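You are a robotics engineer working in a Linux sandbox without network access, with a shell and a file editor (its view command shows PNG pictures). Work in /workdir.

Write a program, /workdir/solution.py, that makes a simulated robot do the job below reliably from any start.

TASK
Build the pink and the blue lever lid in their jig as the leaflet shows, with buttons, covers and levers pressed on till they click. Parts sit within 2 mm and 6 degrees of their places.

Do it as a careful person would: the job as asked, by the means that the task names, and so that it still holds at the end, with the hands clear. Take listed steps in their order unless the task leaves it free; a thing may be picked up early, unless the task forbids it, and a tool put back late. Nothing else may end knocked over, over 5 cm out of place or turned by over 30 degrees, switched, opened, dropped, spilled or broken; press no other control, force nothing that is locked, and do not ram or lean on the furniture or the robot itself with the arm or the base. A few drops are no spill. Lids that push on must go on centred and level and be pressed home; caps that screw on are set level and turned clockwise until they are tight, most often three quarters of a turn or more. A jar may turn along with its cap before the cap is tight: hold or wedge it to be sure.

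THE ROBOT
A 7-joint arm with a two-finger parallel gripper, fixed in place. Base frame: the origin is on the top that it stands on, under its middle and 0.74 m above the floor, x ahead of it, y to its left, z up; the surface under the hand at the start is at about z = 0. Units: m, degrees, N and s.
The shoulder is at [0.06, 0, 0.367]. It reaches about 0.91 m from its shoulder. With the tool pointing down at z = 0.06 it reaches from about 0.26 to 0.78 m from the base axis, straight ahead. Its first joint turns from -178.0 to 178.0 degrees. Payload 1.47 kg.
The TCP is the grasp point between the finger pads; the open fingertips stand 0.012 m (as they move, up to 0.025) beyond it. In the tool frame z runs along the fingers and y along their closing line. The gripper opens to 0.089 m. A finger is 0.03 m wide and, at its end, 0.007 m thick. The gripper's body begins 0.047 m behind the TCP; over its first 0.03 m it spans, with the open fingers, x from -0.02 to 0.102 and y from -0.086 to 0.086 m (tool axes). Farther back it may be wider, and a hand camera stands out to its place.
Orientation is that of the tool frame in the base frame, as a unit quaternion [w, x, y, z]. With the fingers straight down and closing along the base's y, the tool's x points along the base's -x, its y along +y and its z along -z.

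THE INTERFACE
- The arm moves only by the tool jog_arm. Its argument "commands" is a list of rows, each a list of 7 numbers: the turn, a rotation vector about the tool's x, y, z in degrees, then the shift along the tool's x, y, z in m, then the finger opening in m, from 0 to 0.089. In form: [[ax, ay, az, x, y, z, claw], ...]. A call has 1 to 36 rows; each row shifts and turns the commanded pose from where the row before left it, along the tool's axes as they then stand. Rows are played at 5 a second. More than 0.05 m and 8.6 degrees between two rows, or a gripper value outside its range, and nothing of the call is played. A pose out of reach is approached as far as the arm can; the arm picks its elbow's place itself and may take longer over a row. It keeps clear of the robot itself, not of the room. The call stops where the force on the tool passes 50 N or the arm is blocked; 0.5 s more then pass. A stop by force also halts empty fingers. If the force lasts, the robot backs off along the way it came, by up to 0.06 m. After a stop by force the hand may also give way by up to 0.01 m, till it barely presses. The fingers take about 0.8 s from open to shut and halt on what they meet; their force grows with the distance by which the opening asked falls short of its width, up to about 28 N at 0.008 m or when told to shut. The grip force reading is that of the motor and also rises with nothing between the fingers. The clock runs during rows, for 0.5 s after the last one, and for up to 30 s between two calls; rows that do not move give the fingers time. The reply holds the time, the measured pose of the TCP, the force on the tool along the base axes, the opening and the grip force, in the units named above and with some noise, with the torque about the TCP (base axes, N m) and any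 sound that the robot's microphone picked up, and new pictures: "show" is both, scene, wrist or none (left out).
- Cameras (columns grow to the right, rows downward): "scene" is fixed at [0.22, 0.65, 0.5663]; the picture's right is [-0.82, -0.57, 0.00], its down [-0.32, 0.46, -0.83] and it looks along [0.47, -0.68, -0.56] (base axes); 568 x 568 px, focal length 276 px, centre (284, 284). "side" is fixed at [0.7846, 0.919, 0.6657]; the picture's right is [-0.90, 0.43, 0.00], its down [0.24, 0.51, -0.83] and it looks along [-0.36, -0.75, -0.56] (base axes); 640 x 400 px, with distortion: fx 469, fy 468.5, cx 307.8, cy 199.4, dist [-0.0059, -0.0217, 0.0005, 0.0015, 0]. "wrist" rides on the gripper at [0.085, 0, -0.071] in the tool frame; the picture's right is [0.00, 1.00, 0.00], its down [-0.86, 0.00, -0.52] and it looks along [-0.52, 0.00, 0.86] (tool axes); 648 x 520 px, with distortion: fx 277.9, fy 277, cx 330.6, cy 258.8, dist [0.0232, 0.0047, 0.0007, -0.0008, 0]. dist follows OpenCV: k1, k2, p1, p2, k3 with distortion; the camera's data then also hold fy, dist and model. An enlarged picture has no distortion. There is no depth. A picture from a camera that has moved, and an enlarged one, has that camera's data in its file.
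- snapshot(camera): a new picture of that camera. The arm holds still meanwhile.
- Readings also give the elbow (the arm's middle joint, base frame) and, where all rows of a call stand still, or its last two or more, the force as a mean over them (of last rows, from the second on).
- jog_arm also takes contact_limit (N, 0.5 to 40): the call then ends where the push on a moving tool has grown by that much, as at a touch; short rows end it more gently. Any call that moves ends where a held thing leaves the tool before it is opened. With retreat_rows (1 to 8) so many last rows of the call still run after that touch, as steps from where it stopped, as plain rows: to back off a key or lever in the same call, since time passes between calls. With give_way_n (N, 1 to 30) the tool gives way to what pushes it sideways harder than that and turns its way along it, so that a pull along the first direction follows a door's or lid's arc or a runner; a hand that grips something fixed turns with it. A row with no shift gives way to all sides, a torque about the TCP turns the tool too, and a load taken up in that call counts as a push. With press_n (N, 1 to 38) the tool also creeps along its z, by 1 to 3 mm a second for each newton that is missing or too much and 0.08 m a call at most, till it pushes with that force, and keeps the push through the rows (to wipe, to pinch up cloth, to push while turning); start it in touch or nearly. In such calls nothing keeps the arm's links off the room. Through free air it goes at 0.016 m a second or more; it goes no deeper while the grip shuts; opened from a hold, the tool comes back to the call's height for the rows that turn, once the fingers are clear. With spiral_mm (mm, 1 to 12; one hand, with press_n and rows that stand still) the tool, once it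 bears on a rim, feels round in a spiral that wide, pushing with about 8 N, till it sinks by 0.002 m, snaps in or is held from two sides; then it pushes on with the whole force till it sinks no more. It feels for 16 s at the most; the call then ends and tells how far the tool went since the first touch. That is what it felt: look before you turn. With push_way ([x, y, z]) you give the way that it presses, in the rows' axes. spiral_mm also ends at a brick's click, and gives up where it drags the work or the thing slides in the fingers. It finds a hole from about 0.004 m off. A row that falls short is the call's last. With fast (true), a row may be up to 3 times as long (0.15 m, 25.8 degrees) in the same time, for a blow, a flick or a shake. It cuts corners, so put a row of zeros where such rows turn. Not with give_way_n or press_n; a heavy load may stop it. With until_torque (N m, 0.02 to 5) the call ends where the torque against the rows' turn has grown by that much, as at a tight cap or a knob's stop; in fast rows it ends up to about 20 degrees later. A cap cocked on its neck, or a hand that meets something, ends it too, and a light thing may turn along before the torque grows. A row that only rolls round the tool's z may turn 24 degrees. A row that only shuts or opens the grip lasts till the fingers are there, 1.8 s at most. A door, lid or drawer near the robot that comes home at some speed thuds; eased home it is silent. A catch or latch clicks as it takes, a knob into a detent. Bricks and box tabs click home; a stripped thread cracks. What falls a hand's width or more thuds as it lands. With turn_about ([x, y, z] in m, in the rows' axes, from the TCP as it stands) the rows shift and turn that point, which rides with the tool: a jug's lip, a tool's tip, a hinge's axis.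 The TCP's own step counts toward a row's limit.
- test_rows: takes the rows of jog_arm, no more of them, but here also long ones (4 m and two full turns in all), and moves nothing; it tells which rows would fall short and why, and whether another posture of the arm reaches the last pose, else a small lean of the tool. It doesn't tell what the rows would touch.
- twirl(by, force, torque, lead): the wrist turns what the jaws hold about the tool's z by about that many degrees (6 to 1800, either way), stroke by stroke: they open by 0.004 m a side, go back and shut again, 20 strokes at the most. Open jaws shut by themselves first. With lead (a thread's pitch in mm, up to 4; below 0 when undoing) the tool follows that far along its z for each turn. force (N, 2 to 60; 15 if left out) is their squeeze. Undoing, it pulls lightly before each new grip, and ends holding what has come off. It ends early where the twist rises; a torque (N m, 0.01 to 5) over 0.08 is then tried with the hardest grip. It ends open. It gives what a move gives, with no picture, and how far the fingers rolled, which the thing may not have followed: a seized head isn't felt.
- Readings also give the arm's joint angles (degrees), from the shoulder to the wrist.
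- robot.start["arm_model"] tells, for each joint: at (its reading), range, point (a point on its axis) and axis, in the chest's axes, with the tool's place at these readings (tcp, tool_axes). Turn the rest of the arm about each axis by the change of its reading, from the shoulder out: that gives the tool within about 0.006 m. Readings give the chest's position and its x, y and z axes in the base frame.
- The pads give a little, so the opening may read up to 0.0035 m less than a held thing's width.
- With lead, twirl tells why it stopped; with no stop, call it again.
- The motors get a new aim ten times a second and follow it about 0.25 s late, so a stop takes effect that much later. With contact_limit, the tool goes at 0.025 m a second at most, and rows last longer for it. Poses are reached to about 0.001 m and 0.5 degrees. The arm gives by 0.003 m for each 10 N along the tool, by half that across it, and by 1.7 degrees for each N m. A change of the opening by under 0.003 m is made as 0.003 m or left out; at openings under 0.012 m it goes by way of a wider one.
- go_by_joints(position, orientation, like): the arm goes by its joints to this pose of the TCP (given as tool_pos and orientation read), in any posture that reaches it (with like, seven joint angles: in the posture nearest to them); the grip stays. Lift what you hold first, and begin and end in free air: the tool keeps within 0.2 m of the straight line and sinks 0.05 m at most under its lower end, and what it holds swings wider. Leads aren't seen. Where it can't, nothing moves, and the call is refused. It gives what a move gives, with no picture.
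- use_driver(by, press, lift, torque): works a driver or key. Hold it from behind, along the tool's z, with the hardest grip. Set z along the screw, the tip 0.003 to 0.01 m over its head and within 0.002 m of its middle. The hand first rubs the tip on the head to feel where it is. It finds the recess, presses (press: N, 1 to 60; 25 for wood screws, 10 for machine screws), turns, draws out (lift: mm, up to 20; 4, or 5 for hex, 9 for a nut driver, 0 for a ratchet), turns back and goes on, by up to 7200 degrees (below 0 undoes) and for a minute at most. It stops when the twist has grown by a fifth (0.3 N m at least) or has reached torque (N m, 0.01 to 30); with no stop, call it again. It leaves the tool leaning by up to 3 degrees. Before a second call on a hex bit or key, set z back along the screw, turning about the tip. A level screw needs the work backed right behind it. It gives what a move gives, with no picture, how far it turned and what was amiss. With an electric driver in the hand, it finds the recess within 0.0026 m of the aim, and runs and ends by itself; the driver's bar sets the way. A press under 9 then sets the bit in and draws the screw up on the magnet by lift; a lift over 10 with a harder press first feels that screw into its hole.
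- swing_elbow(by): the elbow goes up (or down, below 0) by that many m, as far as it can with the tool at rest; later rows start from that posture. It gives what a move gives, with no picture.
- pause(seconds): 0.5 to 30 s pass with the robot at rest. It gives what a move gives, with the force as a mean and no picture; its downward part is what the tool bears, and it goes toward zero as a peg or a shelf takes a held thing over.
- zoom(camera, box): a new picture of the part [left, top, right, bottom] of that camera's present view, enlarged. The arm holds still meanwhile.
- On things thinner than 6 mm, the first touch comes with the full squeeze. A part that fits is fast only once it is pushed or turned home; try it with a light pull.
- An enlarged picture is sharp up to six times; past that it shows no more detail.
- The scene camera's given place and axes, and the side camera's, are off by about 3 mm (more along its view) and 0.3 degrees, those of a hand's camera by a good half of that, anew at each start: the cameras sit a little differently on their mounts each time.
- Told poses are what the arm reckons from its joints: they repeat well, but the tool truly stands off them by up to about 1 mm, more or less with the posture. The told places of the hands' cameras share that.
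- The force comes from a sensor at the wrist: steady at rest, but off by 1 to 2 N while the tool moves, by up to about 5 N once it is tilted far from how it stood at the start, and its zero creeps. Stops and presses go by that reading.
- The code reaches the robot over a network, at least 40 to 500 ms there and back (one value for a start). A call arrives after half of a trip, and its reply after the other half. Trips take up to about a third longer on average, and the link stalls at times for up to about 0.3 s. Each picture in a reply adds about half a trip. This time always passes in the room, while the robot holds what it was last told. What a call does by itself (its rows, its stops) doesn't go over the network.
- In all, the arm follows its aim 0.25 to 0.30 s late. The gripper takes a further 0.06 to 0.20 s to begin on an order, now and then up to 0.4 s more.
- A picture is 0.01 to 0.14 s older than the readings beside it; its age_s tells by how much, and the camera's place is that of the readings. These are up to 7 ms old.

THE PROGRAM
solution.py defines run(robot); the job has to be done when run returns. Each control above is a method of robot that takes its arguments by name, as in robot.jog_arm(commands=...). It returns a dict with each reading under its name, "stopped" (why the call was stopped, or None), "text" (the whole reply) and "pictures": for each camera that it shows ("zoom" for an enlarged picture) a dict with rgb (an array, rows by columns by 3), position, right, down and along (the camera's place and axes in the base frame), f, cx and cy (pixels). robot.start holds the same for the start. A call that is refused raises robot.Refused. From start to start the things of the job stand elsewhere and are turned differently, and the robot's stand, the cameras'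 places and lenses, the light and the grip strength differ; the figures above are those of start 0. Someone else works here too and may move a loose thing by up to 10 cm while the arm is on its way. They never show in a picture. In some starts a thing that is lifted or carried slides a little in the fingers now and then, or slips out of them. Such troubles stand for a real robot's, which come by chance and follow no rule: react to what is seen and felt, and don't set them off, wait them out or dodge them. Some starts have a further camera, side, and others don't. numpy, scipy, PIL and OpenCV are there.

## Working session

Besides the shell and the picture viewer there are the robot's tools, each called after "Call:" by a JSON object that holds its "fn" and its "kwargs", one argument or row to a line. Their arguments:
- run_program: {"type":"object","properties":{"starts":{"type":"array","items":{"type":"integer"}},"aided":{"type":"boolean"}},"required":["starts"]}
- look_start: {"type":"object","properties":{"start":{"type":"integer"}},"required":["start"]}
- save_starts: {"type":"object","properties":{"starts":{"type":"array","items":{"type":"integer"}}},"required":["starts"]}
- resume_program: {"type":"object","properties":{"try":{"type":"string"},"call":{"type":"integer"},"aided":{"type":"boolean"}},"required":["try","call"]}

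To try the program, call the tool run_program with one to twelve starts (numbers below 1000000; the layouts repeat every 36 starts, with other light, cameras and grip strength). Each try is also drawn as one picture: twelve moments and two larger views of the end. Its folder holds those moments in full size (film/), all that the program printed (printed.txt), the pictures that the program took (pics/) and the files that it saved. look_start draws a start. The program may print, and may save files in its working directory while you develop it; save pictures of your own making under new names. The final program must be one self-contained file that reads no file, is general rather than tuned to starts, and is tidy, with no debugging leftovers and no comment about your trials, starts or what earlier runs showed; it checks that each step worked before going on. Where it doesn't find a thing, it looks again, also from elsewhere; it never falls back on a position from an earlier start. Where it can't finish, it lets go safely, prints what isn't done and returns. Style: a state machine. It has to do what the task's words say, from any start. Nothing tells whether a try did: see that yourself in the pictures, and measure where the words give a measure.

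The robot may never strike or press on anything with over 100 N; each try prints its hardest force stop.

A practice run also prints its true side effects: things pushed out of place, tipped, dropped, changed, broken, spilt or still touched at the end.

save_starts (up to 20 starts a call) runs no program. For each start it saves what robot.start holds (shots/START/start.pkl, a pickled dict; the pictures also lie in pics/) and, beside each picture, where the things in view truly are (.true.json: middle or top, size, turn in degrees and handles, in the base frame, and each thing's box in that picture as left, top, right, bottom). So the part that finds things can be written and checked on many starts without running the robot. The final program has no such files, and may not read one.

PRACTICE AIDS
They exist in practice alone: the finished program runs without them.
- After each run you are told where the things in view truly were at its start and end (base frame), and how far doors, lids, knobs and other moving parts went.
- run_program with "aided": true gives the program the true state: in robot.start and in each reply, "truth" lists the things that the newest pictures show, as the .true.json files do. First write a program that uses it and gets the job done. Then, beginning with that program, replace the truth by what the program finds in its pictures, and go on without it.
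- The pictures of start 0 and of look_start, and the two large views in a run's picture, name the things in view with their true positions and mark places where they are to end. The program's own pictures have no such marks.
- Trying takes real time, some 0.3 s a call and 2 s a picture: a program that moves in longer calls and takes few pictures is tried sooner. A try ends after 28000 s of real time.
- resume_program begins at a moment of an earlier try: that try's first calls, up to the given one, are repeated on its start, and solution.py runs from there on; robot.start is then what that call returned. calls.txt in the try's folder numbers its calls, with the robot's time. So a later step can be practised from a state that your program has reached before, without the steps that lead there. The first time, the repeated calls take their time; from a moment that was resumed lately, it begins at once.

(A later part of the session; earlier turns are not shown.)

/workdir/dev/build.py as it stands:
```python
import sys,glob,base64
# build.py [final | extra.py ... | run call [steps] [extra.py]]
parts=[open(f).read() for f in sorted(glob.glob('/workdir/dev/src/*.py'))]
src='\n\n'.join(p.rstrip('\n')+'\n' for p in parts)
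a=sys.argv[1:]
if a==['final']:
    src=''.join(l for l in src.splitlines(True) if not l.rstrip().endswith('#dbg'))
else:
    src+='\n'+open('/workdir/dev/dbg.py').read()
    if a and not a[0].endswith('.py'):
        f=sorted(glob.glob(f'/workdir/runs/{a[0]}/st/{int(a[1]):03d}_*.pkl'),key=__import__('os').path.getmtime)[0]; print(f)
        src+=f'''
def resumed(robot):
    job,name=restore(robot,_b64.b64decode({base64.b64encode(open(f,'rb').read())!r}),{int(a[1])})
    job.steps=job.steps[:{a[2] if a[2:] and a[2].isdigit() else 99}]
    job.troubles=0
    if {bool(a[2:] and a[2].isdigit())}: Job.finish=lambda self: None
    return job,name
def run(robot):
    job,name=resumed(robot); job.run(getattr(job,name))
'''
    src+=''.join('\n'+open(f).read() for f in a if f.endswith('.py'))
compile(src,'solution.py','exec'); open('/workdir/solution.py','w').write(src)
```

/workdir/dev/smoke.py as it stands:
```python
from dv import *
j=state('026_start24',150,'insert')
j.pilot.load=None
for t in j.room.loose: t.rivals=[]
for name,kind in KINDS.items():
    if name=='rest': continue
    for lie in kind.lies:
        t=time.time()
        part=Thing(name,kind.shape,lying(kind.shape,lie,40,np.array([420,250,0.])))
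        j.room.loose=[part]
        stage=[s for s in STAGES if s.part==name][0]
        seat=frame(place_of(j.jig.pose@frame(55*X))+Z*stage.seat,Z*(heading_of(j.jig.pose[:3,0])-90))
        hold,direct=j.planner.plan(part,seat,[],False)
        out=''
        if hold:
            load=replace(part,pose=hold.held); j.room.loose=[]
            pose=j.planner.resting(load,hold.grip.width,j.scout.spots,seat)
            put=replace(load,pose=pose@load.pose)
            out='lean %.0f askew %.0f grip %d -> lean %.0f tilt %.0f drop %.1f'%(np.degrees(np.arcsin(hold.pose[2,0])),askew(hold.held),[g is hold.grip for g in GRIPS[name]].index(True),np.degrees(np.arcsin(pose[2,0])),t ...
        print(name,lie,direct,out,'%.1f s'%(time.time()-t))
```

```bash
cd /workdir/dev && cat src/f_moving.py src/g_scouting.py src/h_holding.py
```

```text
# ------------------------------------------------------------------ moving

class Trouble(Exception):
    """A step did not go as it should."""


class NoWay(Trouble):
    """There is no free way to a pose; nothing has moved."""


class Room:
    """The things that are known to be there: those that stay, and those that lie loose on the bench."""

    def __init__(self):
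        self.table = Thing("table", TABLE, SAME, 0)
        self.stand = Thing("stand", STAND, SAME, 4)
        self.fixed = [self.table, self.stand, Thing("pole", POLE, frame((-100, 163, 0)), 5)]
        self.loose = []

    def named(self, name):
        return [thing for thing in self.loose if thing.name == name]

    def screens(self, *but):
        return [thing for thing in self.fixed if thing not in but and thing.name not in ("table", "walls")]

    def clearance(self, balls, but=()):
        """How far the balls are from the things, beyond their margins; 40 at most."""
        points, radii = balls[:, :3], balls[:, 3]
        middle = points.mean(0)
        reach = (norm(points - middle, axis=1) + radii).max()
        least = 40
        for thing in self.fixed + self.loose:
            limit = thing.shape.radius + thing.margin + least
            if thing not in but and norm(thing.middle - middle) < limit + reach:
                local = moved(inverse(thing.pose), points)
                near = thing.shape.bounds.distance(local) - radii < thing.margin + least
                if near.any():
                    least = min(least, (thing.shape.distance(local[near]) - radii[near]).min() - thing.margin)
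        return least


class Pilot:
    """Plans and makes the moves that keep clear of the room. The load is a thing whose pose is that in the hand."""
    TOP = 330

    def __init__(self, arm, room):
        self.arm, self.room = arm, room
        self.load = None

    def hand_clearance(self, pose, gap, but=(), load=None):
        balls = hand_balls(round(gap))
        if load:
            balls = np.vstack([balls, np.c_[load.corners, np.zeros(len(load.shape.corners))]])
        return self.room.clearance(np.c_[moved(pose, balls[:, :3]), balls[:, 3]], but)

    def arm_clearance(self, joints):
        return self.room.clearance(self.arm.chain.balls(joints), [self.room.stand])

    def reaches(self, *poses):
        postures = (self.arm.chain.plain(pose) for pose in poses)
        return all(joints is not None and abs(joints[6]) < 162 and self.arm_clearance(joints) > 3 for joints in postures)

    def passable(self, postures, gap, berth):
        """Whether the way is free; toward its ends the hand may come closer to things than the berth."""
        least = min(0, self.arm_clearance(postures[0]) - 3)
        if any(self.arm_clearance(joints) < least for joints in postures):
            return False
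        poses = [self.arm.chain.forward(joints)[0] for joints in postures]
        gone = np.r_[0, np.cumsum(norm(np.diff(place_of(np.array(poses)), axis=0), axis=1))]
        first, last = (self.hand_clearance(pose, gap, load=self.load) - 1.5 for pose in (poses[0], poses[-1]))
        needs = np.minimum(berth, np.minimum(first + 0.1 * gone, last + 0.1 * (gone[-1] - gone)))
        return all(self.hand_clearance(pose, gap, load=self.load) >= need for pose, need in zip(poses, needs))

    def route(self, goal, gap):
        """The lowest way to the goal, as poses that lead up, postures that lead across and poses that lead down."""
        chain, aim = self.arm.chain, self.arm.aim
        ends, step = (polar(aim), polar(goal)), 20 if self.load else 36
        if (abs(ends[1] - ends[0]) < [10, 120, 120, 20, 20, 45]).all():
            postures = chain.follow([aim, *line(aim, goal, 12)], self.arm.joints)
            if postures and self.passable(postures, gap, 12):
                return line(aim, goal, step), [], []
        level = max(ends[0][2], ends[1][2], 75)
        heights = [*sorted({min(level + rise, max(level, self.TOP)) for rise in (0, 30, 70, 130, 330)}), 150]
        rings = (0, 999), (300, 580), (390, 400), (280, 290)
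        for berth, height, (near, far), upright in product((12, 2), heights, rings, (False, True)):
            first, last = (from_polar(azimuth, np.clip(radius, near, far), height, *np.array(lean) * (not upright), spin)
                           for azimuth, radius, _, *lean, spin in ends)
            up = chain.follow([aim, *sweep(aim, first, 18)], self.arm.joints)
            posture = chain.plain(last) if up else None
            down = posture is not None and chain.follow(sweep(last, goal, 18), posture)
            for stops in chain.crossings(up[-1], posture) if down else ():
                if self.passable(up + between(*stops) + down, gap, berth):
                    return sweep(aim, first, step), stops[1:], sweep(last, goal, step)
        raise NoWay("there is no free way for the arm")

    def travel(self, goal, claw=None):
        """Goes to the goal, with the fingers at this opening."""
        arm = self.arm
        up, across, down = self.route(goal, max(arm.gap, claw or 0))
        up = [] if claw in (None, arm.claw) and agree(arm.aim, up[-1], 1, 1) else up
        arrived = arm.play(up, claw) and all(arm.take_posture(joints) for joints in across)
        if not (arrived and (agree(arm.aim, goal, 1, 1) or arm.play(down))):
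            raise Trouble(f"a move ended early ({arm.stopped})")
        arm.trim()

    def try_travel(self, goal, claw=None):
        """Goes to the goal if there is a way, and tells whether there was."""
        try:
            if not self.reaches(goal):
                return False
            self.travel(goal, claw)
        except NoWay:
            return False
        return True


class Eye:
    """The hand's camera."""

    def __init__(self, robot, arm):
        self.robot, self.arm = robot, arm
        self.plain = View(robot.start["pictures"]["wrist"])
        self.mount = inverse(arm.pose) @ self.plain.pose

    def preview(self, pose):
        """The plain view's geometry with the hand in this pose."""
        self.plain.pose = pose @ self.mount
        return self.plain

    def take(self, window):
        """An enlarged picture of the window, taken at rest."""
        self.arm.rest()
        picture = self.robot.zoom(camera="wrist", box=[int(side) for side in window])["pictures"]["zoom"]
        hand = Thing("hand", hand_shape(round(self.arm.gap)), self.arm.pose)
        view = View(picture, self.arm.pose @ self.mount, [hand])
        keep(view, self.arm)  #dbg
        return view

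    def look(self, points):
        """A picture that just holds the points."""
        plain = self.preview(self.arm.pose)
        pixels = plain.project(points.reshape(-1, 3))
        size = plain.size * np.clip((np.ptp(pixels, axis=0) / plain.size).max(), 1 / 6, 0.98)
        corner = np.clip((pixels.min(0) + pixels.max(0) - size) / 2, 1, plain.size - size - 1)
        return self.take([*corner, *(corner + size)])

    def look_round(self, place, radius):
        return self.look(place + radius * compass(np.arange(0, 360, 30)))
# ---------------------------------------------------------------- scouting

Outlook = namedtuple("Outlook", "pose window shown")
SURE = 0.5  # the weight from which a sighting is trusted


class Scout:
    """Looks over the bench and keeps the room's list of loose things up to date."""
    WINDOWS = {300: (168, 20, 492, 280), 210: (116, 2, 544, 345)}  # by the hand's height

    def __init__(self, pilot, eye, leaflet):
        self.pilot, self.room, self.eye, self.leaflet = pilot, pilot.room, eye, leaflet
        self.kinds = [JIG_KIND]
        grid = moved(leaflet.pose, np.array(list(product(range(-570, 571, 30), range(-70, 651, 30), [0]))))
        free = (LEAFLET.distance(moved(inverse(leaflet.pose), grid)) > 12) & (STAND.distance(grid + 85 * Z) > 0)
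        self.spots = grid[free & (norm(grid - PIVOT, axis=1) < 850)]
        self.safe_spots = self.spots[MID_BENCH.distance(moved(inverse(leaflet.pose), self.spots)) < 0]
        self.outlooks = list(self.find_outlooks())

    def find_outlooks(self):
        azimuths = heading_of(self.spots.mean(0) - PIVOT) + np.arange(-105, 106, 15)
        for azimuth, radius, height, spin in product(azimuths, (230, 300, 380, 470, 560, 650), self.WINDOWS,
                                                     (0, -80, 80, -150, 150)):
            pose, window = from_polar(azimuth, radius, height, 0, 0, spin), self.WINDOWS[height]
            view = self.eye.preview(pose)
            pixels = view.project(self.spots)
            shown = ((pixels > np.add(window[:2], 14)) & (pixels < (window[2] - 14, min(window[3] - 14, 290)))).all(1)
            if shown.any() and self.pilot.hand_clearance(pose, OPEN) > 12:
                shown[shown] = view.shows(self.spots[shown] + 4 * Z, self.room.screens())
                yield Outlook(pose, window, shown)

    def search(self, found=None, focus=None):
        """Looks from one outlook after another, first round the focus, till found() holds, and tells whether it does.

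        With nothing to be found, it looks till it has covered the bench.
        """
        weights = np.ones(len(self.spots))
        if focus is not None:
            weights = 0.03 + np.exp(-norm((self.spots - focus)[:, :2], axis=1) / 90)
        for thing in self.room.loose:  # so that what is seen now counts for more
            thing.weight = min(thing.weight, 1)
        outlooks, pictures, checked = list(self.outlooks), 0, []
        while outlooks and pictures < 24:
            here = polar(self.pilot.arm.aim)
            efforts = 1 + abs(np.array([polar(outlook.pose) for outlook in outlooks]) - here) @ [0.01, 0, 0, 0, 0, 0.001]
            gains = np.array([weights[outlook.shown].sum() for outlook in outlooks])
            if found() if found else gains.max() < 20:
                break
            outlook = outlooks.pop((gains / efforts).argmax())
            if not self.pilot.try_travel(outlook.pose, OPEN):
                continue
            pictures += 1
            _, doubts = self.register(self.eye.take(outlook.window))
            weights[outlook.shown] *= 0.02
            for doubt in doubts[:3]:
                known = any(thing.stands_over(doubt) and thing.weight > SURE for thing in self.room.loose)
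                if not (known or found and found()) and sum(norm(doubt - place) < 25 for place in checked) < 2:
                    checked.append(doubt)
                    self.register(self.eye.look_round(doubt, 40 + max(kind.shape.radius for kind in self.kinds)))
        return found and found()

    def visit(self, part):
        """Goes to a near outlook that shows as much as may be of the part against the bench."""
        def drawback(pose):
            view = self.eye.preview(pose)
            behind = moved(inverse(self.leaflet.pose), view.on_level(view.project(points), 0))
            shown = view.shows(points, self.room.screens()) & (BENCH.distance(behind) < 0)
            return norm(view.eye - part.middle) - 600 * shown.mean()
        points = moved(part.pose, part.shape.bounds.corners) + 8 * CUBE * (1, 1, 0)
        near = norm(self.spots - part.middle, axis=1).argsort()[:4]
        poses = [outlook.pose for outlook in self.outlooks if outlook.shown[near].any()]
        if not any(self.pilot.try_travel(pose, OPEN) for pose in sorted(poses, key=drawback)):
            self.room.loose.remove(part)
            raise NoWay("there is no place to look at it from")

    def register(self, view):
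        """Takes in what the view shows; gives the things seen and the doubtful places."""
        leaflet = self.leaflet
        found = fit(LEAFLET, leaflet.pose, [view.stencil], (7, 5, 0, 0, 0, 0.8), self.room.screens(leaflet), axes=leaflet.pose)
        if found.seen * view.bench_scale > 300 and found.support > 0.55:
            leaflet.pose, leaflet.margin = found.pose, 2.5
        screens = self.room.screens()
        clear = bench_pixels(view, screens, leaflet.pose)
        things, doubts = sightings(view, self.kinds, screens, clear)
        known = [old for old in self.room.loose if not self.is_gone(old, view, clear)]
        fresh = []
        for thing in things:
            same = [old for old in known if old.overlaps(thing)]
            if thing.name == "cover" and tilt_of(thing.pose) < 40:
                thing.pose = pointed(thing, view)
            if thing.name == "lever":
                thing.tints = [tint_of(view, thing), *(tint for old in same for tint in old.tints)]
            if all(thing.weight > 0.7 * old.weight for old in same):
                known = [old for old in known if old not in same]
                fresh.append(thing)
        self.room.loose = known + fresh
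        note('  seen', *(f'{t.name} {t.colour} {show(t.pose)} {t.info} w{t.weight:.1f}{"" if t in fresh else " (old)"};' for t in things), 'doubts', *(d[:2].round() for d in doubts))  #dbg
        return things, doubts

    def examine(self, part):
        """The part as a close look from here shows it, or None."""
        self.room.loose.remove(part)
        view = self.eye.look_round(part.middle, part.shape.radius + 38)
        things = [thing for thing in self.register(view)[0] if thing in self.room.loose
                  and (thing.name, thing.colour) == (part.name, part.colour)]
        found = min(things, key=lambda thing: norm(thing.middle - part.middle), default=None) or self.follow(part, view)
        if found:
            found.examined, found.weight = True, max(found.weight, 1)
            found.tints += part.tints * found.stands_over(part.middle)
            if found.overlaps(part) and abs(tilt_of(found.pose) - tilt_of(part.pose)) > 45:
                found.rivals.append(lying(part.shape, turn_of(part.pose), 0, found.middle))
            if found.name == "lever" or found.rivals or abs(tilt_of(found.pose) - 90) < 5:
                self.look_again(found, view)
        return found

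    def follow(self, part, view):
        """The part where its edges show near its last place, though its colour does not; or None."""
        found = fit(part.shape, part.pose, [view], (2, 2, 0, 0, 0, 3), self.room.screens())
        note('  follow', show(found.pose), '%.2f' % found.support)  #dbg
        part = replace(part, pose=found.pose, tints=[], rivals=[])
        mistaken = [thing for thing in self.room.loose if thing.overlaps(part)]
        if found.support < (0.45 if mistaken else 0.35):
            return None
        self.room.loose = [part, *(thing for thing in self.room.loose if thing not in mistaken)]
        return part

    def look_again(self, part, view):
        """Settles with a second view, from the side, how a part lies."""
        start, is_lever = self.pilot.arm.aim, part.name == "lever"
        across = unit(np.cross(part.pose[:3, 0], Z)) if is_lever else start[:3, 1]
        poses = [frame(across * side + Z * rise) @ start for rise in (10, 40) for side in (70, -70, 45, -45)]
        if any(self.pilot.hand_clearance(pose, self.pilot.arm.gap) > 10 and self.eye.preview(pose).frames(part.corners).all()
               and self.pilot.try_travel(pose) for pose in poses):
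            views = [view, self.eye.look_round(part.middle, part.shape.radius + 25)]
            if part.name == "spring":
                part.pose = fit_spring(part, views, self.room.screens(), self.leaflet.pose)
            else:
                part.pose = (fit_lever if is_lever else fit_lie)(part, views, self.room.screens())
            self.pilot.travel(start)

    @staticmethod
    def is_gone(thing, view, clear):
        """Whether the view shows bare bench where the thing was."""
        if not view.frames(thing.corners).all():
            return False
        pixels = view.silhouette([thing])
        return clear[pixels].mean() > 0.7 and view.covered[pixels & clear].mean() < 0.15
# ----------------------------------------------------------------- holding

# Where the pads take a part, its width there, how far the fingertips reach below that point, and the closing lines,
# all in the part's axes. A part is built in with its first grip; the others are for moving it or turning it over.
# A grip is of no use for turning a part over that is more askew in the hand than the limit. Pads and part give by
# so much at most.
Grip = namedtuple("Grip", "centre width reach lines cost limit give", defaults=[180, 3.8])
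ALL_ROUND = range(0, 360, 10)
RADII = compass(ALL_ROUND)
DIAGONALS = unit(np.vstack([RADII + Z, RADII - Z]))
GRIPS = {"valve": [Grip(34 * Z, 7, 10, RADII, 0), Grip(41 * Z, 7, 5, RADII, 8), Grip(1.6 * Z, 35, 3, RADII, 12, give=7)],
         "seal": [Grip(7.5 * Z, 14, 3, RADII, 0, 135), Grip(1.5 * Z, 34, 8, RADII, 8, 135, 22)],
         "stopper": [Grip(18 * Z, 51, 6, RADII, 0)],
         "spring": [Grip(10 * Z, 12.5, 4, RADII, 0), Grip(8 * Z, 16.5, 3, (Z, -Z), 10), Grip(8 * Z, 19, 3, DIAGONALS, 14)],
         "button": [Grip(5.5 * Z, 14, 3, RADII, 0), Grip(5.5 * Z, 11, 3, (Z, -Z), 8), Grip(5.5 * Z, 17.2, 3, DIAGONALS, 14)],
         "cover": [Grip(15 * Z, 60, 5, RADII[abs(RADII[:, 1]) > 0.7], 0)],
         "lever": [Grip(4.6 * Z - 27 * X, 17.8, 2.2, (Y, -Y), 0, 100), Grip(2 * Z + 8.3 * X, 3.2, 0.5, (Z, -Z), 0),
                   Grip(2 * Z + 8.3 * X, 14, 2, (Y, -Y), 9, 100), Grip(2 * Z, 65.8, 5, (X, -X), 14)]}
HOVER = 60
# The rounds in which holds are sought: the usual ones, those between them, and those near an edge of the pads.
# Each has a turn of the closing lines, the hand's leans and the part's inset on the pads.
LEANS = np.array([0, 14, -14, 28, -28, 40, 50, 56])
ROUNDS = [*((skew, np.minimum(LEANS + skew * np.sign(LEANS), 57), None) for skew in (0, 5, -2.5, 2.5)),
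          *((skew, (4, -4), inset) for inset in (8, 22, 3.5, 26.5) for skew in (0, 5)), (0, (20, -20), 26.5)]

# The hand's pose on the part, the part's pose in the hand, and the opening with which the fingers come down.
Hold = namedtuple("Hold", "pose held grip opening cost")
# The hand's lean and roll as it sets a part down, and the tilt at which the part will lie, if that can be told.
Turnover = namedtuple("Turnover", "lean roll tilt cost")


def hand_turn(heading, lean, roll=0):
    """The hand pointing down with its closing line along the heading; a lean above zero lifts the camera."""
    return turned(Z, heading + 90) @ turned(X, 180 + roll) @ turned(Y, lean)


def hand_at(point, heading, lean, gap, reach, inset=None):
    """The pose in which the pads meet at the point, with their lowest corner so far below it and by the inset beside it."""
    sine, cosine = np.sin(np.radians(abs(lean))), np.cos(np.radians(lean))
    inset = inset or (min(15, reach / 2 / sine) if lean else 15)
    pad = (np.sign(lean) * (inset - 15), 0, fingertip(gap) - (reach - inset * sine) / cosine)
    return frame(point) @ hand_turn(heading, lean) @ frame(np.negative(pad))


def askew(held):
    """By how much a part's axis is off that of the hand."""
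    return 180 - tilt_of(held)


@lru_cache(None)
def hand_leans(gap):
    """The leans in which a part can be set down; for each the way up in the hand's axes and the hand's lowest height."""
    leans, balls = np.arange(-50, 56), hand_balls(gap)
    ups = np.array([hand_turn(0, lean)[2, :3] for lean in leans])
    return leans, ups, (balls[:, :3] @ ups.T - balls[:, 3:]).min(0) - 1


def turnover(part, held, gap):
    """How to set a part that rolls down so that it drops and rocks little, and comes to lie as upright as may be."""
    leans, ups, lowest = hand_leans(round(gap))
    drops = ((moved(held, part.shape.corners) @ ups.T).min(0) - lowest).clip(0)
    tilts, lies = np.degrees(np.arccos((ups @ held[:3, 2]).clip(-1, 1))), np.array(KINDS[part.name].lies)[:, 1]
    ends = lies[abs(tilts[:, None] - lies).argmin(1)]
    costs = drops + np.minimum((tilts - ends) ** 2 / 64, 25) + ends ** 2 / 400 + abs(leans) / 1000
    if part.name == "seal":  # stood on its rim, it tips toward its hub
        costs += 3 * (tilts - 76).clip(0)
    return Turnover(leans[costs.argmin()], 0, ends[costs.argmin()], costs.min())


def flat_turnover(held):
    """The same for a flat part. If it is held by its faces, it is stood on its edge and tipped toward its back."""
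    if abs(held[1, 2]) > 0.7:
        return Turnover(np.degrees(np.arctan(held[2, 0] / held[0, 0])), -40 * np.sign(held[1, 2]), None, 0)
    upright = np.degrees(np.arctan2(held[0, 2], -held[2, 2]))
    lean = np.clip(upright, -50 if upright < -85 else -33, 55)
    return Turnover(lean, 0, 0 if abs(lean - upright) < 20 else None, 0)


def is_roomy(pose):
    """Whether the wrist is far enough from the shoulder for small moves to all sides."""
    return norm(moved(pose, WRIST) - SHOULDER) > 232


class Planner:
    """Chooses how to take parts and how to put them down."""

    def __init__(self, pilot):
        self.pilot, self.room = pilot, pilot.room

    def wrist_effort(self, pose):
        """The cost of turning the hand from where it is to this pose, and of coming near the end of its spin."""
        spin, aim = spin_of(pose), self.pilot.arm.aim
        return abs(spin - spin_of(aim)) / 90 + abs(pose[2, 0] - aim[2, 0]) + max(0, abs(spin) - 120) / 40

    def rough_holds(self, part, shunned, skew, leans, inset):
        """The ways to take the part, heeding nothing else in the room."""
        lies = [part.pose]
        if part.name == "spring" and tilt_of(part.pose) > 45:  # either of its ends may become its top
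            lies.append(end_for_end(SPRING, part.pose))
        for grip, lie in product(GRIPS[part.name], lies):
            centre = moved(lie, grip.centre)
            for axis in grip.lines @ (lie @ turned(Z, skew * (len(grip.lines) > 2)))[:3, :3].T:
                if abs(axis[2]) > (0.13 if KINDS[part.name].is_round else 0.55):
                    continue
                levelled = frame(centre, swing(axis, unit(axis * (1, 1, 0)))) @ frame(-centre) @ lie
                for lean, (spare, rise) in product(leans, ((14, 0), (7, 0), (7, 2))):
                    pose = hand_at(centre + Z * rise, heading_of(axis), lean, grip.width, min(grip.reach, centre[2] - 2), inset)
                    if norm(moved(pose, WRIST) - SHOULDER) > 722:
                        continue
                    held = inverse(pose) @ levelled
                    cost = (0.1 * abs(lean) + 0.2 * askew(held) + (14 - spare) / 3 + rise + self.wrist_effort(pose)
                            + grip.cost + 25 * (askew(held) > grip.limit) + 14 * sum(agree(pose, bad, 25, 25) for bad in shunned))
                    if KINDS[part.name].rolls and tilt_of(part.pose) > 45:
                        cost += turnover(part, held, grip.width).cost
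                    yield Hold(pose, held, grip, grip.width + spare, cost)

    def clearance(self, hold, part, but):
        """The least clearance of the hand on its way down to the part."""
        pads = moved(inverse(hold.held), hand_balls(round(hold.opening))[:, :3])
        fingers = moved(inverse(hold.held), hand_balls(round(hold.grip.width) + 3)[:, :3])
        if min(part.shape.distance(pads).min(), part.shape.distance(fingers).min()) < 0.3:
            return -1
        but = [part, self.room.table, *but]
        least = self.pilot.hand_clearance(hold.pose, hold.grip.width, but)
        for back in (0, 20, 40, HOVER):
            if least > 0:
                least = min(least, self.pilot.hand_clearance(backed(hold.pose, back), hold.opening, but))
        return least

    def holds(self, part, shunned=(), but=()):
        """The free holds within the arm's reach, the best first. A tight fit adds to a hold's cost."""
        for ways in ROUNDS:
            rough, waiting = sorted(self.rough_holds(part, shunned, *ways), key=lambda hold: -hold.cost), []
            while rough or waiting:
                if waiting and not (rough and rough[-1].cost < waiting[-1].cost):
                    hold = waiting.pop()
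                    if self.pilot.reaches(hold.pose, backed(hold.pose, HOVER)):
                        yield hold
                else:
                    hold = rough.pop()
                    clearance = self.clearance(hold, part, but)
                    if clearance > 0:
                        waiting.append(hold._replace(cost=hold.cost + max(0, 6 - clearance)))
                        waiting.sort(key=lambda hold: -hold.cost)

    def placing(self, name, held, seat):
        """The part's pose, turned about its axis if it is round, in which the hand can bring it to its seat, or None."""
        gap = GRIPS[name][0].width + 7
        seats = [seat @ turned(Z, spin) for spin in (ALL_ROUND if KINDS[name].is_round else [0])]
        for seat in sorted(seats, key=lambda seat: self.wrist_effort(seat @ inverse(held))):
            poses = [raised(seat @ inverse(held), by) for by in (1, 25, 55)]
            if (all(is_roomy(pose) and self.pilot.hand_clearance(pose, gap) > 0 for pose in poses)
                    and self.pilot.reaches(*poses)):
                return seat
        return None

    def plan(self, part, seat, shunned, keen):
        """A hold, and whether it lets the part go straight to its seat; else it has to be set down and taken anew.

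        When keen, an awkward hold that leads to the seat is preferred to setting the part down.
        """
        best, tried = None, []
        for hold in self.holds(part, shunned):
            best = best or hold
            if seat is None or hold.cost > best.cost + (16 if keen else 7):
                break
            if hold.grip is GRIPS[part.name][0] and askew(hold.held) < (36 if keen else 20):
                key = hold.held[:3, 2] if KINDS[part.name].is_round else hold.held[:3, :3]
                if not any(np.allclose(key, old, atol=0.02) for old in tried):
                    tried.append(key)
                    if self.placing(part.name, hold.held, seat) is not None:
                        return hold, True
        return best, False

    def pressing(self, part, point):
        """The pose in which the shut fingers touch this point of the part from above."""
        headings = ALL_ROUND if KINDS[part.name].is_round else heading_of(part.pose[:3, 0]) + np.array([0, 180])
        for lean in (0, 8, 16, 24):
            poses = [hand_at(moved(part.pose, point), heading, sign * lean, 0, 0) for heading in headings for sign in (1, -1)]
            for pose in sorted(poses, key=self.wrist_effort):
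                if is_roomy(pose) and self.pilot.reaches(pose, raised(pose, 35)):
                    return pose
        raise NoWay("the hand cannot get at it to press it")

    def blocker(self, part):
        """A loose part without which this one could be taken, or None."""
        near = [thing for thing in self.room.loose if thing is not part and thing.name in GRIPS
                and norm(thing.middle - part.middle) < 150]
        near.sort(key=lambda thing: norm(thing.middle - part.middle))
        return next((thing for thing in near if next(self.holds(part, but=[thing]), None)), None)

    def resting(self, load, gap, spots, seat):
        """The pose in which to set the load down: if it may be, one from where it goes to its seat or turns upright."""
        way = turnover(load, load.pose, gap) if KINDS[load.name].rolls else flat_turnover(load.pose)
        note('  way', way)  #dbg
        poses = []
        for pose in islice(self.restings(load, gap, spots, way), 24):
            if seat is None or way.tilt is None:
                return pose
            put = replace(load, pose=pose @ load.pose)
            lie, axis = (Y * way.tilt, put.pose[:3, 2]) if way.tilt else (KINDS[put.name].lies[0], put.pose[:3, 0])
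            put.pose = lying(put.shape, lie, heading_of(axis), put.middle)
            hold, direct = self.plan(put, seat, (), True)
            if direct or way.tilt and hold and turnover(put, hold.held, hold.grip.width).tilt < way.tilt:
                return pose
            poses.append(pose)
        if not poses:
            raise Trouble("there is no room to set it down")
        return poses[0]

    def restings(self, load, gap, spots, way):
        """Poses that set the load on a free spot in this way."""
        spots, balls = spots[abs(norm(spots - PIVOT, axis=1) - 450) < 150], hand_balls(round(gap))
        used = []
        for spot in sorted(spots, key=lambda spot: norm(spot - place_of(self.pilot.arm.aim))):
            ball = np.array([[*(spot + 10 * Z), load.shape.radius + 40]])
            if all(norm(spot - old) > 70 for old in used) and self.room.clearance(ball, [self.room.table]) > 0:
                used.append(spot)
                for spin in sorted((-90, 90, -45, 45), key=lambda spin: (-abs(spin), abs(spin - spin_of(self.pilot.arm.aim)))):
                    turn = hand_turn(heading_of(spot - PIVOT) + spin - 90, way.lean, way.roll)
                    low = min(moved(turn, load.corners)[:, 2].min(), (moved(turn, balls[:, :3])[:, 2] - balls[:, 3]).min() - 1)
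                    pose = frame((spot - moved(turn, load.middle)) * (1, 1, 0) - Z * low) @ turn
                    if (all(self.pilot.hand_clearance(backed(pose, back), gap + 12, [self.room.table]) > 8 for back in (0, HOVER))
                            and self.pilot.reaches(pose, backed(pose, HOVER))):
                        yield pose
```

```bash
cd /workdir/dev && cat src/i_job.py
```

```text
# --------------------------------------------------------------------- job

# The heights are those of the part's origin over the bench: where it sits in the end, where it is looked at in the
# hand, where it is still free, the most that counts as in, and the lowest that the hand takes it. The part is lined up
# with its base, and tried with one shift after another. A part that clicks is pressed at a point of its top.
Stage = namedtuple("Stage", "part base seat hover free inside lowest force shifts pressed_at")
ROUND_ABOUT = [0 * X, 0 * X, *1.2 * compass(np.arange(0, 720, 144))]
SIDE_TO_SIDE = [(x, y, 0) for y in (0, 0, 0.6, -0.6, 1.1, -1.1) for x in (-1.1, -0.4)]
STAGES = (Stage("valve", "jig", 12, 42, 30, 15.5, 9, 6, ROUND_ABOUT, None),
          Stage("seal", "valve", 16.3, 72, 62, 22, 14, 10, ROUND_ABOUT, None),
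          Stage("stopper", "jig", 20, 72, 62, 23, 17, 6, ROUND_ABOUT, None),
          Stage("spring", "stopper", 33.3, 72, 64, 45, 39, 4, ROUND_ABOUT[:2], None),
          Stage("button", "stopper", 50, 72, 62, 54, 47, 5, ROUND_ABOUT, (0, 0, 11)),
          Stage("cover", "stopper", 38.5, 72, 52, 42, 36, 6, ROUND_ABOUT, (0, 0, 26.8)),
          Stage("lever", "cover", 61.2, 84, 74, 63.8, 59, 2, SIDE_TO_SIDE, (27, 0, 3.6)))
HOOK = np.array([31, 0, -3])
NESTS = {"pink": 55, "blue": -55}
LEVER_SHIFT = -20.1


class Job:
    """The state machine. Each state does its share and gives the next state, or raises a Trouble."""
    PATIENCE = 7

    def __init__(self, robot):
        self.robot = robot
        self.arm, self.room = Arm(robot), Room()
        self.pilot, self.eye = Pilot(self.arm, self.room), Eye(robot, self.arm)
        self.planner = Planner(self.pilot)
        self.pictures = list(robot.start["pictures"].values())
        self.steps = list(product(STAGES, NESTS))
        self.built = {colour: {} for colour in NESTS}
        self.scout = self.jig = self.part = self.hold = self.last_place = None
        self.is_needed = self.direct = False
        self.troubles = self.attempts = self.set_downs = self.presses = self.clicks_before = 0
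        self.shunned = []

    def run(self, state):
        while state:
            note('STATE', state.__name__, *((self.stage.part, self.colour) if self.steps else ()), '%.0f s' % (_tm.time() - _T0), 'call', self.robot.n)  #dbg
            snap(self, state)  #dbg
            try:
                state = state()
            except Exception as trouble:
                print(f"{self.step_name}: {trouble}")
                note('TROUBLE', trouble, '' if isinstance(trouble, Trouble) else __import__('traceback').format_exc())  #dbg
                self.troubles += 1
                state = self.recover if self.troubles < self.PATIENCE else self.give_up

    # What the present step is about

    @property
    def stage(self):
        return self.steps[0][0]

    @property
    def colour(self):
        return self.steps[0][1]

    @property
    def step_name(self):
        if self.jig is None:
            return "first look"
        return f"{self.stage.part} of the {self.colour} lid" if self.steps else "last look"

    @property
    def base(self):
        return self.built[self.colour].get(self.stage.base, self.jig)

    def nest(self, colour):
        """The nest's x is the way of the cover's pointer, away from the labels."""
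        return self.jig.pose @ frame(X * NESTS[colour], Z * -90)

    def seat(self):
        """Where the part belongs."""
        nest = self.nest(self.colour)
        place = place_of(nest if self.base is self.jig else self.base.pose) * (1, 1, 0) + Z * self.stage.seat
        if self.stage.part == "lever":
            return frame(place, Z * heading_of(self.base.pose[:3, 0])) @ frame(X * LEVER_SHIFT)
        return frame(place, Z * heading_of(nest[:3, 0]))

    def lookalikes(self):
        """The loose things of the kind and colour that the present step needs."""
        return [part for part in self.room.named(self.stage.part) if part.colour == self.colour or part.colour not in NESTS]

    def candidates(self):
        """The well seen parts that would do for the present step. The pink lid has the darker lever."""
        parts = [part for part in self.lookalikes() if part.weight > SURE]
        if self.stage.part == "lever":
            wanted = 2 if self.colour == "pink" else 1
            parts = sorted(parts, key=lambda lever: -lever.weight)[:wanted]
            return [min(parts, key=lambda lever: np.mean(lever.tints))] if len(parts) == wanted else []
        return sorted(parts, key=lambda part: norm(part.middle - self.jig.middle))

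    def glimpsed(self):
        """The likeliest of the badly seen things that might do for the present step, or None."""
        return max((part for part in self.lookalikes() if part.weight <= SURE), key=lambda part: part.weight, default=None)

    def neighbour(self):
        """Another well seen part right beside the place where the needed one last was, or None."""
        others = [thing for thing in self.room.loose if thing.name in GRIPS and thing.weight > SURE and thing not in self.lookalikes()]
        reach = KINDS[self.stage.part].shape.radius
        return next((thing for thing in others if norm(thing.middle - self.last_place) < thing.shape.radius + reach), None)

    def goal(self):
        """The part's pose at the end of the hand's way; from there it drops to its seat."""
        return raised(self.seat(), max(0, self.stage.lowest - self.stage.seat))

    def is_holding(self):
        return self.pilot.load is not None and self.arm.gap > 1

    def holds_well(self):
        return self.is_holding() and -2 < self.hold.grip.width - self.arm.gap < self.hold.grip.give

    def check_grip(self):
        if not self.holds_well():
            raise Trouble("it slipped out of the fingers")

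    # Getting to know the room

    def find_bench(self):
        """Finds the leaflet, which stands at the back of the bench."""
        found = find_leaflet([View(picture) for picture in self.pictures])
        note('leaflet', show(found.pose), found.support)  #dbg
        if found.support < 0.3 - 0.03 * self.troubles:
            raise Trouble("the leaflet is nowhere to be seen")
        leaflet = Thing("leaflet", LEAFLET, found.pose, 8)
        self.room.fixed += [leaflet, Thing("walls", WALLS, found.pose, 10)]
        self.scout = Scout(self.pilot, self.eye, leaflet)
        return self.find_jig

    def look_about(self):
        """Turns the hand on the spot and takes new pictures."""
        self.arm.take_posture(np.r_[self.arm.joints[:6], (0, 70, -70)[self.troubles % 3]])
        self.pictures = [self.robot.snapshot(camera=name)["pictures"][name] for name in self.robot.start["pictures"]]
        return self.find_bench

    def look_down(self, jig, spin):
        """A view of the jig from above with this spin of the hand, or None."""
        azimuth = heading_of(jig.middle - PIVOT)
        poses = [frame(jig.middle + 170 * Z + out * compass(azimuth)) @ hand_turn(azimuth + spin - 90, 0) @ frame(-20 * X)
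                 for out in (0, 25, 50, -25)]
        if any(is_roomy(pose) and self.pilot.try_travel(pose, OPEN) for pose in poses):
            return self.eye.look(np.vstack([jig.corners + 8 * CUBE[:, None], jig.corners[None] + 30 * Z]))
        return None

    def find_jig(self):
        """Finds the jig, and from looks at it from several sides also how the camera sits on the hand."""
        self.room.loose = []
        if not self.scout.search(lambda: self.room.named("jig"), self.scout.spots.mean(0)):
            raise Trouble("the jig is nowhere to be seen")
        jig = max(self.room.loose, key=lambda thing: thing.weight)
        side = np.sign(spin_of(self.arm.aim)) or 1
        views = [view for spin in (110, 0, -110) if (view := self.look_down(jig, side * spin))]
        if len(views) < 2:
            raise Trouble("there is no place to look at the jig from")
        pose = max((jig.pose, jig.pose @ frame(10 * Y, 180 * Z)), key=lambda pose: label_contrast(pose, views))
        mounts = [view.pose for view in views]
        found = fit(JIG, pose, views, (4, 4, 0, 0, 0, 2), mount_spread=(2, 2, 3, 0.25, 0.25, 0.25))
        note('jig', show(found.pose), found.support, label_contrast(found.pose, views), show(inverse(mounts[0]) @ views[0].pose))  #dbg
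        if found.support < 0.3 or label_contrast(found.pose, views) < 0.1:
            raise Trouble("that is not the jig")
        self.eye.mount = self.eye.mount @ inverse(mounts[0]) @ views[0].pose
        self.jig = Thing("jig", JIG, found.pose, 0.8)
        self.room.fixed.append(self.jig)
        self.last_place = self.jig.middle
        self.room.loose, self.scout.kinds = [], list(KINDS.values())
        return self.survey

    def survey(self):
        self.scout.search()
        return self.choose

    # Taking a part

    def choose(self):
        """Picks the part for this step, or else what is in its way or what it may be leaning on."""
        if self.troubles >= 2 and self.plan(self.neighbour()):
            return self.approach
        if not (self.candidates() or self.glimpsed()):
            self.scout.search(self.candidates, self.last_place)
        parts = self.candidates()
        if not parts:
            self.part = self.glimpsed()
            if self.part:
                return self.inspect
            self.troubles += 1
            raise Trouble("it is nowhere to be seen")
        if any(self.plan(part) for part in parts):
            return self.approach
        self.part = next((part for part in parts if not part.examined), None)
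        if self.part:
            return self.inspect
        if any(self.plan(self.planner.blocker(part)) for part in parts):
            return self.approach
        self.last_place, self.shunned = parts[0].middle, []
        self.room.loose.remove(parts[0])
        raise Trouble("the hand cannot get at it")

    def plan(self, part):
        """Chooses a hold on the part, and tells whether there is one."""
        if part is None:
            return False
        self.part = part
        self.is_needed = part in self.candidates()
        if self.is_needed:
            self.last_place = part.middle
        goal = self.goal() if self.is_needed else None
        self.hold, self.direct = self.planner.plan(part, goal, self.shunned, self.set_downs > 0)
        if self.hold:  #dbg
            note('plan', self.part.name, show(self.part.pose), polar(self.hold.pose), 'open', self.hold.opening, 'cost %.1f' % self.hold.cost, self.direct)  #dbg
        return self.hold is not None

    def inspect(self):
        """Takes a closer look at a part that was badly seen or seems to be out of the hand's reach."""
        self.last_place = self.part.middle
        self.scout.visit(self.part)
        if self.scout.examine(self.part) is None:
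            raise Trouble("it is not where it seemed to be")
        return self.choose

    def approach(self):
        """Hovers over the part and looks at it, and again if what it sees calls for another hold."""
        for _ in range(4):
            hover = backed(self.hold.pose, HOVER)
            if not (self.pilot.try_travel(hover, self.hold.opening) and agree(self.arm.pose, hover, 5, 5)):
                raise Trouble("there is no free way to it")
            part = self.scout.examine(self.part)
            if part is None:
                raise Trouble("it is no longer where it was")
            if not self.plan(part):
                return self.choose
            if agree(self.arm.aim, backed(self.hold.pose, HOVER), 14, 16):
                break
        return self.grasp

    def grasp(self):
        arm, hold, part = self.arm, self.hold, self.part
        self.pilot.travel(backed(hold.pose, HOVER), hold.opening)
        touched = arm.feel(hold.pose, 5, 6)
        if norm(place_of(arm.pose - hold.pose)) > (1.5 if touched else 3):
            self.shunned.append(hold.pose @ turned(Z, 180))
            arm.go(backed(arm.aim, HOVER))
            raise Trouble("the fingers met something on their way down")
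        arm.grip(0)
        held = inverse(arm.pose) @ hold.pose @ hold.held
        self.pilot.load = replace(part, pose=frame(Y * (hold.held - held)[1, 3]) @ held, examined=False)
        note('grasped', arm.gap, show(inverse(hold.pose) @ arm.pose))  #dbg
        if not self.holds_well():
            self.pilot.load = None
            arm.grip(hold.opening)
            arm.go(backed(arm.aim, HOVER))
            raise Trouble("the fingers did not close on it")
        self.room.loose.remove(part)
        self.attempts = 0
        if not arm.go(backed(hold.pose, HOVER)):
            raise Trouble(f"a move ended early ({arm.stopped})")
        self.check_grip()
        return self.carry if self.direct else self.set_down

    def set_down(self):
        """Stands the held part on a free spot of the bench, from where it can be taken in a better way."""
        arm, load, width = self.arm, self.pilot.load, self.hold.grip.width
        spots = self.scout.safe_spots
        if self.is_needed:
            pose = self.planner.resting(load, width, spots, self.goal())
            self.last_place = place_of(pose)
        else:
            pose = self.planner.resting(load, width, spots[norm(spots - self.last_place, axis=1) > 120], None)
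        self.pilot.travel(backed(pose, 40))
        arm.feel(backed(pose, -2), 3, 6)
        if not self.is_holding():
            raise Trouble("it slipped out of the fingers")
        arm.grip(max(width, arm.gap) + 12)
        load.pose, self.pilot.load = arm.pose @ load.pose, None
        self.room.loose.append(load)
        arm.go(backed(arm.aim, HOVER))
        if arm.aim[2, 0] < -0.3:  # the camera is too low for a good look
            self.scout.visit(load)
        self.scout.examine(load)
        self.set_downs += 1
        if self.set_downs > 6:
            raise Trouble("it cannot be taken in a way that leads to its seat")
        return self.choose

    # Building it in

    def carry(self):
        """Brings the part over its seat; the lever to one side of it, where it does not hide the cover."""
        load = self.pilot.load
        seat = self.planner.placing(load.name, load.pose, self.goal())
        if seat is None:
            return self.set_down
        hover = raised(seat @ inverse(load.pose), self.stage.hover - seat[2, 3])
        inward = -np.sign(NESTS[self.colour]) * self.jig.pose[:3, 0]
        poses = [frame(inward * aside) @ hover for aside in ((44, -44, 0) if load.name == "lever" else (0,))]
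        if not any(is_roomy(pose) and self.pilot.try_travel(pose) for pose in poses):
            self.pilot.travel(hover)
        return self.line_up

    def line_up(self):
        """Measures the held part and its base in one picture."""
        arm, load, base = self.arm, self.pilot.load, self.base
        held = replace(load, pose=arm.pose @ load.pose)
        nest = place_of(self.seat()) * (1, 1, 0) + 33 * compass(np.arange(0, 360, 30))
        around = (held.corners + 4 * CUBE[:, None]).reshape(-1, 3)
        under = base.corners if base.name == "cover" else np.vstack([nest + 20 * Z, nest + Z * self.stage.seat])
        view = self.eye.look(np.vstack([around, under]))
        self.check_grip()
        found = fit_held(held, view, arm.pose, self.hold.grip.centre)
        note('held', (moved(inverse(arm.pose) @ found.pose, self.hold.grip.centre) - moved(load.pose, self.hold.grip.centre)).round(1), turn_of(inverse(arm.pose) @ found.pose @ inverse(load.pose)), '%.2f' % found.support)  #dbg
        if found.support < 0.17:
            raise Trouble("it has shifted in the fingers")
        held.pose, load.pose = found.pose, inverse(arm.pose) @ found.pose
        if load.name == "cover" and pointed(held, view) is not held.pose:
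            load.pose = load.pose @ turned(Z, 180)
            raise Trouble("it is held back to front")
        turn = 2.5 * (base.name == "cover")
        seen = fit(base.shape, base.pose, [view], (0.8, 0.8, 0, 0, 0, turn), [held, *self.room.screens(base)])
        note('base', base.name, (place_of(seen.pose) - place_of(base.pose)).round(1), turn_of(inverse(base.pose) @ seen.pose), '%.2f' % seen.support)  #dbg
        if seen.support > 0.25:
            base.pose = seen.pose
        return self.insert

    def insert(self):
        """Lowers the part by feel. Where it stalls on a rim, it is lined up anew and tried a little to the side."""
        arm, stage, load = self.arm, self.stage, self.pilot.load
        seat = self.seat() @ frame(stage.shifts[self.attempts])
        if KINDS[load.name].is_round:
            held = arm.pose @ load.pose
            seat = frame(place_of(seat), swing(held[:3, 2], Z)) @ frame(turn=turn_of(held))
        lead, tip = (HOOK, frame(HOOK, 8 * Y) @ frame(-HOOK)) if load.name == "lever" else (0 * Z, SAME)
        start = raised(seat @ tip @ inverse(load.pose), stage.free - stage.seat)
        self.clicks_before = arm.clicks
        if not arm.go(start):
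            raise Trouble(f"a move ended early ({arm.stopped})")
        arm.centre(start, 0.4, moved(load.pose, lead))
        if load.name == "lever":
            self.hook_in(load.pose @ inverse(tip) @ inverse(load.pose))
        else:
            self.push_in()
        note('insert', self.attempts, 'height %.1f' % self.height(), 'off', show(inverse(self.seat()) @ arm.pose @ load.pose))  #dbg
        self.check_grip()
        if self.height() < stage.inside:
            return self.release
        arm.go(raised(arm.aim, stage.hover - self.height()))
        self.attempts += 1
        if self.attempts == len(stage.shifts):
            raise Trouble("it does not go in")
        return self.carry

    def height(self, point=(0, 0, 0)):
        """How high this point of the held part is."""
        return moved(self.arm.pose @ self.pilot.load.pose, point)[2]

    def lower(self, height, point=(0, 0, 0)):
        self.arm.feel(raised(self.arm.aim, height - self.height(point)), self.stage.force)

    def push_in(self):
        stage = self.stage
        self.lower(stage.lowest)
        if self.height() > stage.inside and stage.part != "spring":
            note('rub at %.1f' % self.height())  #dbg
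            self.arm.rub(2, 1.2)
            self.lower(stage.lowest)

    def hook_in(self, levelling):
        """Dips the tipped lever's hook into the slot. Laid level from there, the lever turns the slot into line."""
        hooked = self.stage.seat + HOOK[2] + 1
        self.lower(hooked, HOOK)
        note('hook at %.1f' % (self.height(HOOK) - hooked), (moved(inverse(self.seat()) @ self.arm.pose @ self.pilot.load.pose, HOOK) - HOOK).round(1))  #dbg
        if self.height(HOOK) < hooked + 3.5:
            self.arm.feel(self.arm.aim @ levelling, 6, 2)
            self.lower(self.stage.lowest)

    def release(self):
        """Lets go, and sees whether the part sits in its place."""
        arm, load, stage = self.arm, self.pilot.load, self.stage
        arm.grip(self.hold.grip.width + 7)
        self.pilot.load = None
        arm.go(raised(arm.aim, 50))
        seat = self.seat()
        self.part = Thing(load.name, load.shape, seat, 0.8, load.colour)
        self.last_place = self.part.middle
        view = self.eye.look(self.part.corners + 12 * CUBE[:, None])
        flat = not KINDS[load.name].is_round
        tip = 4 if load.name == "lever" else 0.5
        found = fit(load.shape, seat, [view], (1, 1, 0.5, 0.5, tip, 2 * flat), self.room.screens(), axes=seat)
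        note('seated', show(inverse(seat) @ found.pose), '%.2f %d' % found[1:])  #dbg
        if found.support < 0.15:
            raise Trouble("it is not in its place")
        self.part.pose = frame(place_of(found.pose) * (1, 1, 0) + Z * stage.seat, Z * heading_of(found.pose[:3, 0]))
        self.built[self.colour][load.name] = self.part
        self.room.fixed.append(self.part)
        return self.press if stage.pressed_at and arm.clicks == self.clicks_before else self.next_step

    def press(self):
        """Presses with the shut fingers, harder and harder, till the part clicks; each time a little elsewhere."""
        arm, part = self.arm, self.part
        touch = self.planner.pressing(part, self.stage.pressed_at + 1.5 * ROUND_ABOUT[1 + self.presses % 6])
        self.pilot.travel(raised(touch, 20), 0)
        arm.centre(touch, 0.8)
        idle = arm.force
        arm.feel(raised(arm.aim, -26), 3)
        most = min(35 + 4 * self.presses, 45)
        self.presses += 1
        for _ in range(18):
            push = arm.force - idle
            step = frame((0.12 * push[0], 0.12 * push[1], -1.3))  # giving way to the side keeps the push straight
            if arm.clicks > self.clicks_before or push[2] > most or not arm.play([step @ arm.aim]):
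                break
        note('pressed', arm.clicks - self.clicks_before, 'force %.1f' % (arm.force[2] - idle[2]), show(inverse(touch) @ arm.pose)[:3])  #dbg
        arm.go(raised(touch, 35))
        if arm.clicks == self.clicks_before:
            raise Trouble("it did not click")
        return self.next_step

    def next_step(self):
        self.steps.pop(0)
        self.troubles = self.set_downs = self.presses = 0
        self.shunned = []
        return self.choose if self.steps else self.finish

    # Ending, and getting out of trouble

    def finish(self):
        """Draws the hand clear and looks whether covers and levers still are as they belong."""
        self.pilot.travel(raised(self.arm.aim, 60), OPEN)
        spin = np.clip(spin_of(self.arm.aim), -110, 110)
        views = [view for turn in (spin, spin - 70 * (np.sign(spin) or 1)) if (view := self.look_down(self.jig, turn))]
        amiss = []
        for colour, name in product(NESTS, ("cover", "lever")):
            part = self.built[colour][name]
            found = fit(part.shape, part.pose, views, (1, 1, 0, 0, 0, 2), self.room.screens(part))
            turn = wrapped(heading_of(found.pose[:3, 0]) - heading_of(self.nest(colour)[:3, 0]))
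            note('last', colour, name, show(inverse(self.nest(colour)) @ found.pose), '%.2f' % found.support)  #dbg
            if found.support < 0.15 or abs(turn) > 6:
                amiss.append(f"{name} of the {colour} lid")
        print("Not seen in its place: " + ", ".join(amiss) if amiss else "Both lids are built.")

    def recover(self):
        """Finds out how things stand and goes on from there."""
        arm = self.arm
        arm.rest()
        if self.jig is None:
            return self.find_jig if self.scout else self.look_about
        if not self.steps:
            return self.finish
        if self.stage.part in self.built[self.colour]:
            return self.press
        if self.is_holding():
            return self.set_down
        if self.pilot.load:
            self.pilot.load, self.last_place = None, place_of(arm.pose)
        elif self.hold:
            self.shunned.append(self.hold.pose)
        return self.choose

    def give_up(self):
        """Puts down what the hand holds, draws the hand clear and tells what is left."""
        try:
            if self.is_holding():
                self.set_down()
            self.pilot.travel(raised(self.arm.aim, 60))
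        except Exception as trouble:
            print(f"Letting go: {trouble}")
        print("Not done:", ", ".join(f"{stage.part} of the {colour} lid" for stage, colour in self.steps))


def run(robot):
    job = Job(robot)
    job.run(job.find_bench)
```

```bash
cd /workdir/dev && python3 build.py && python3 smoke.py | wc -l
```

```text
40
```

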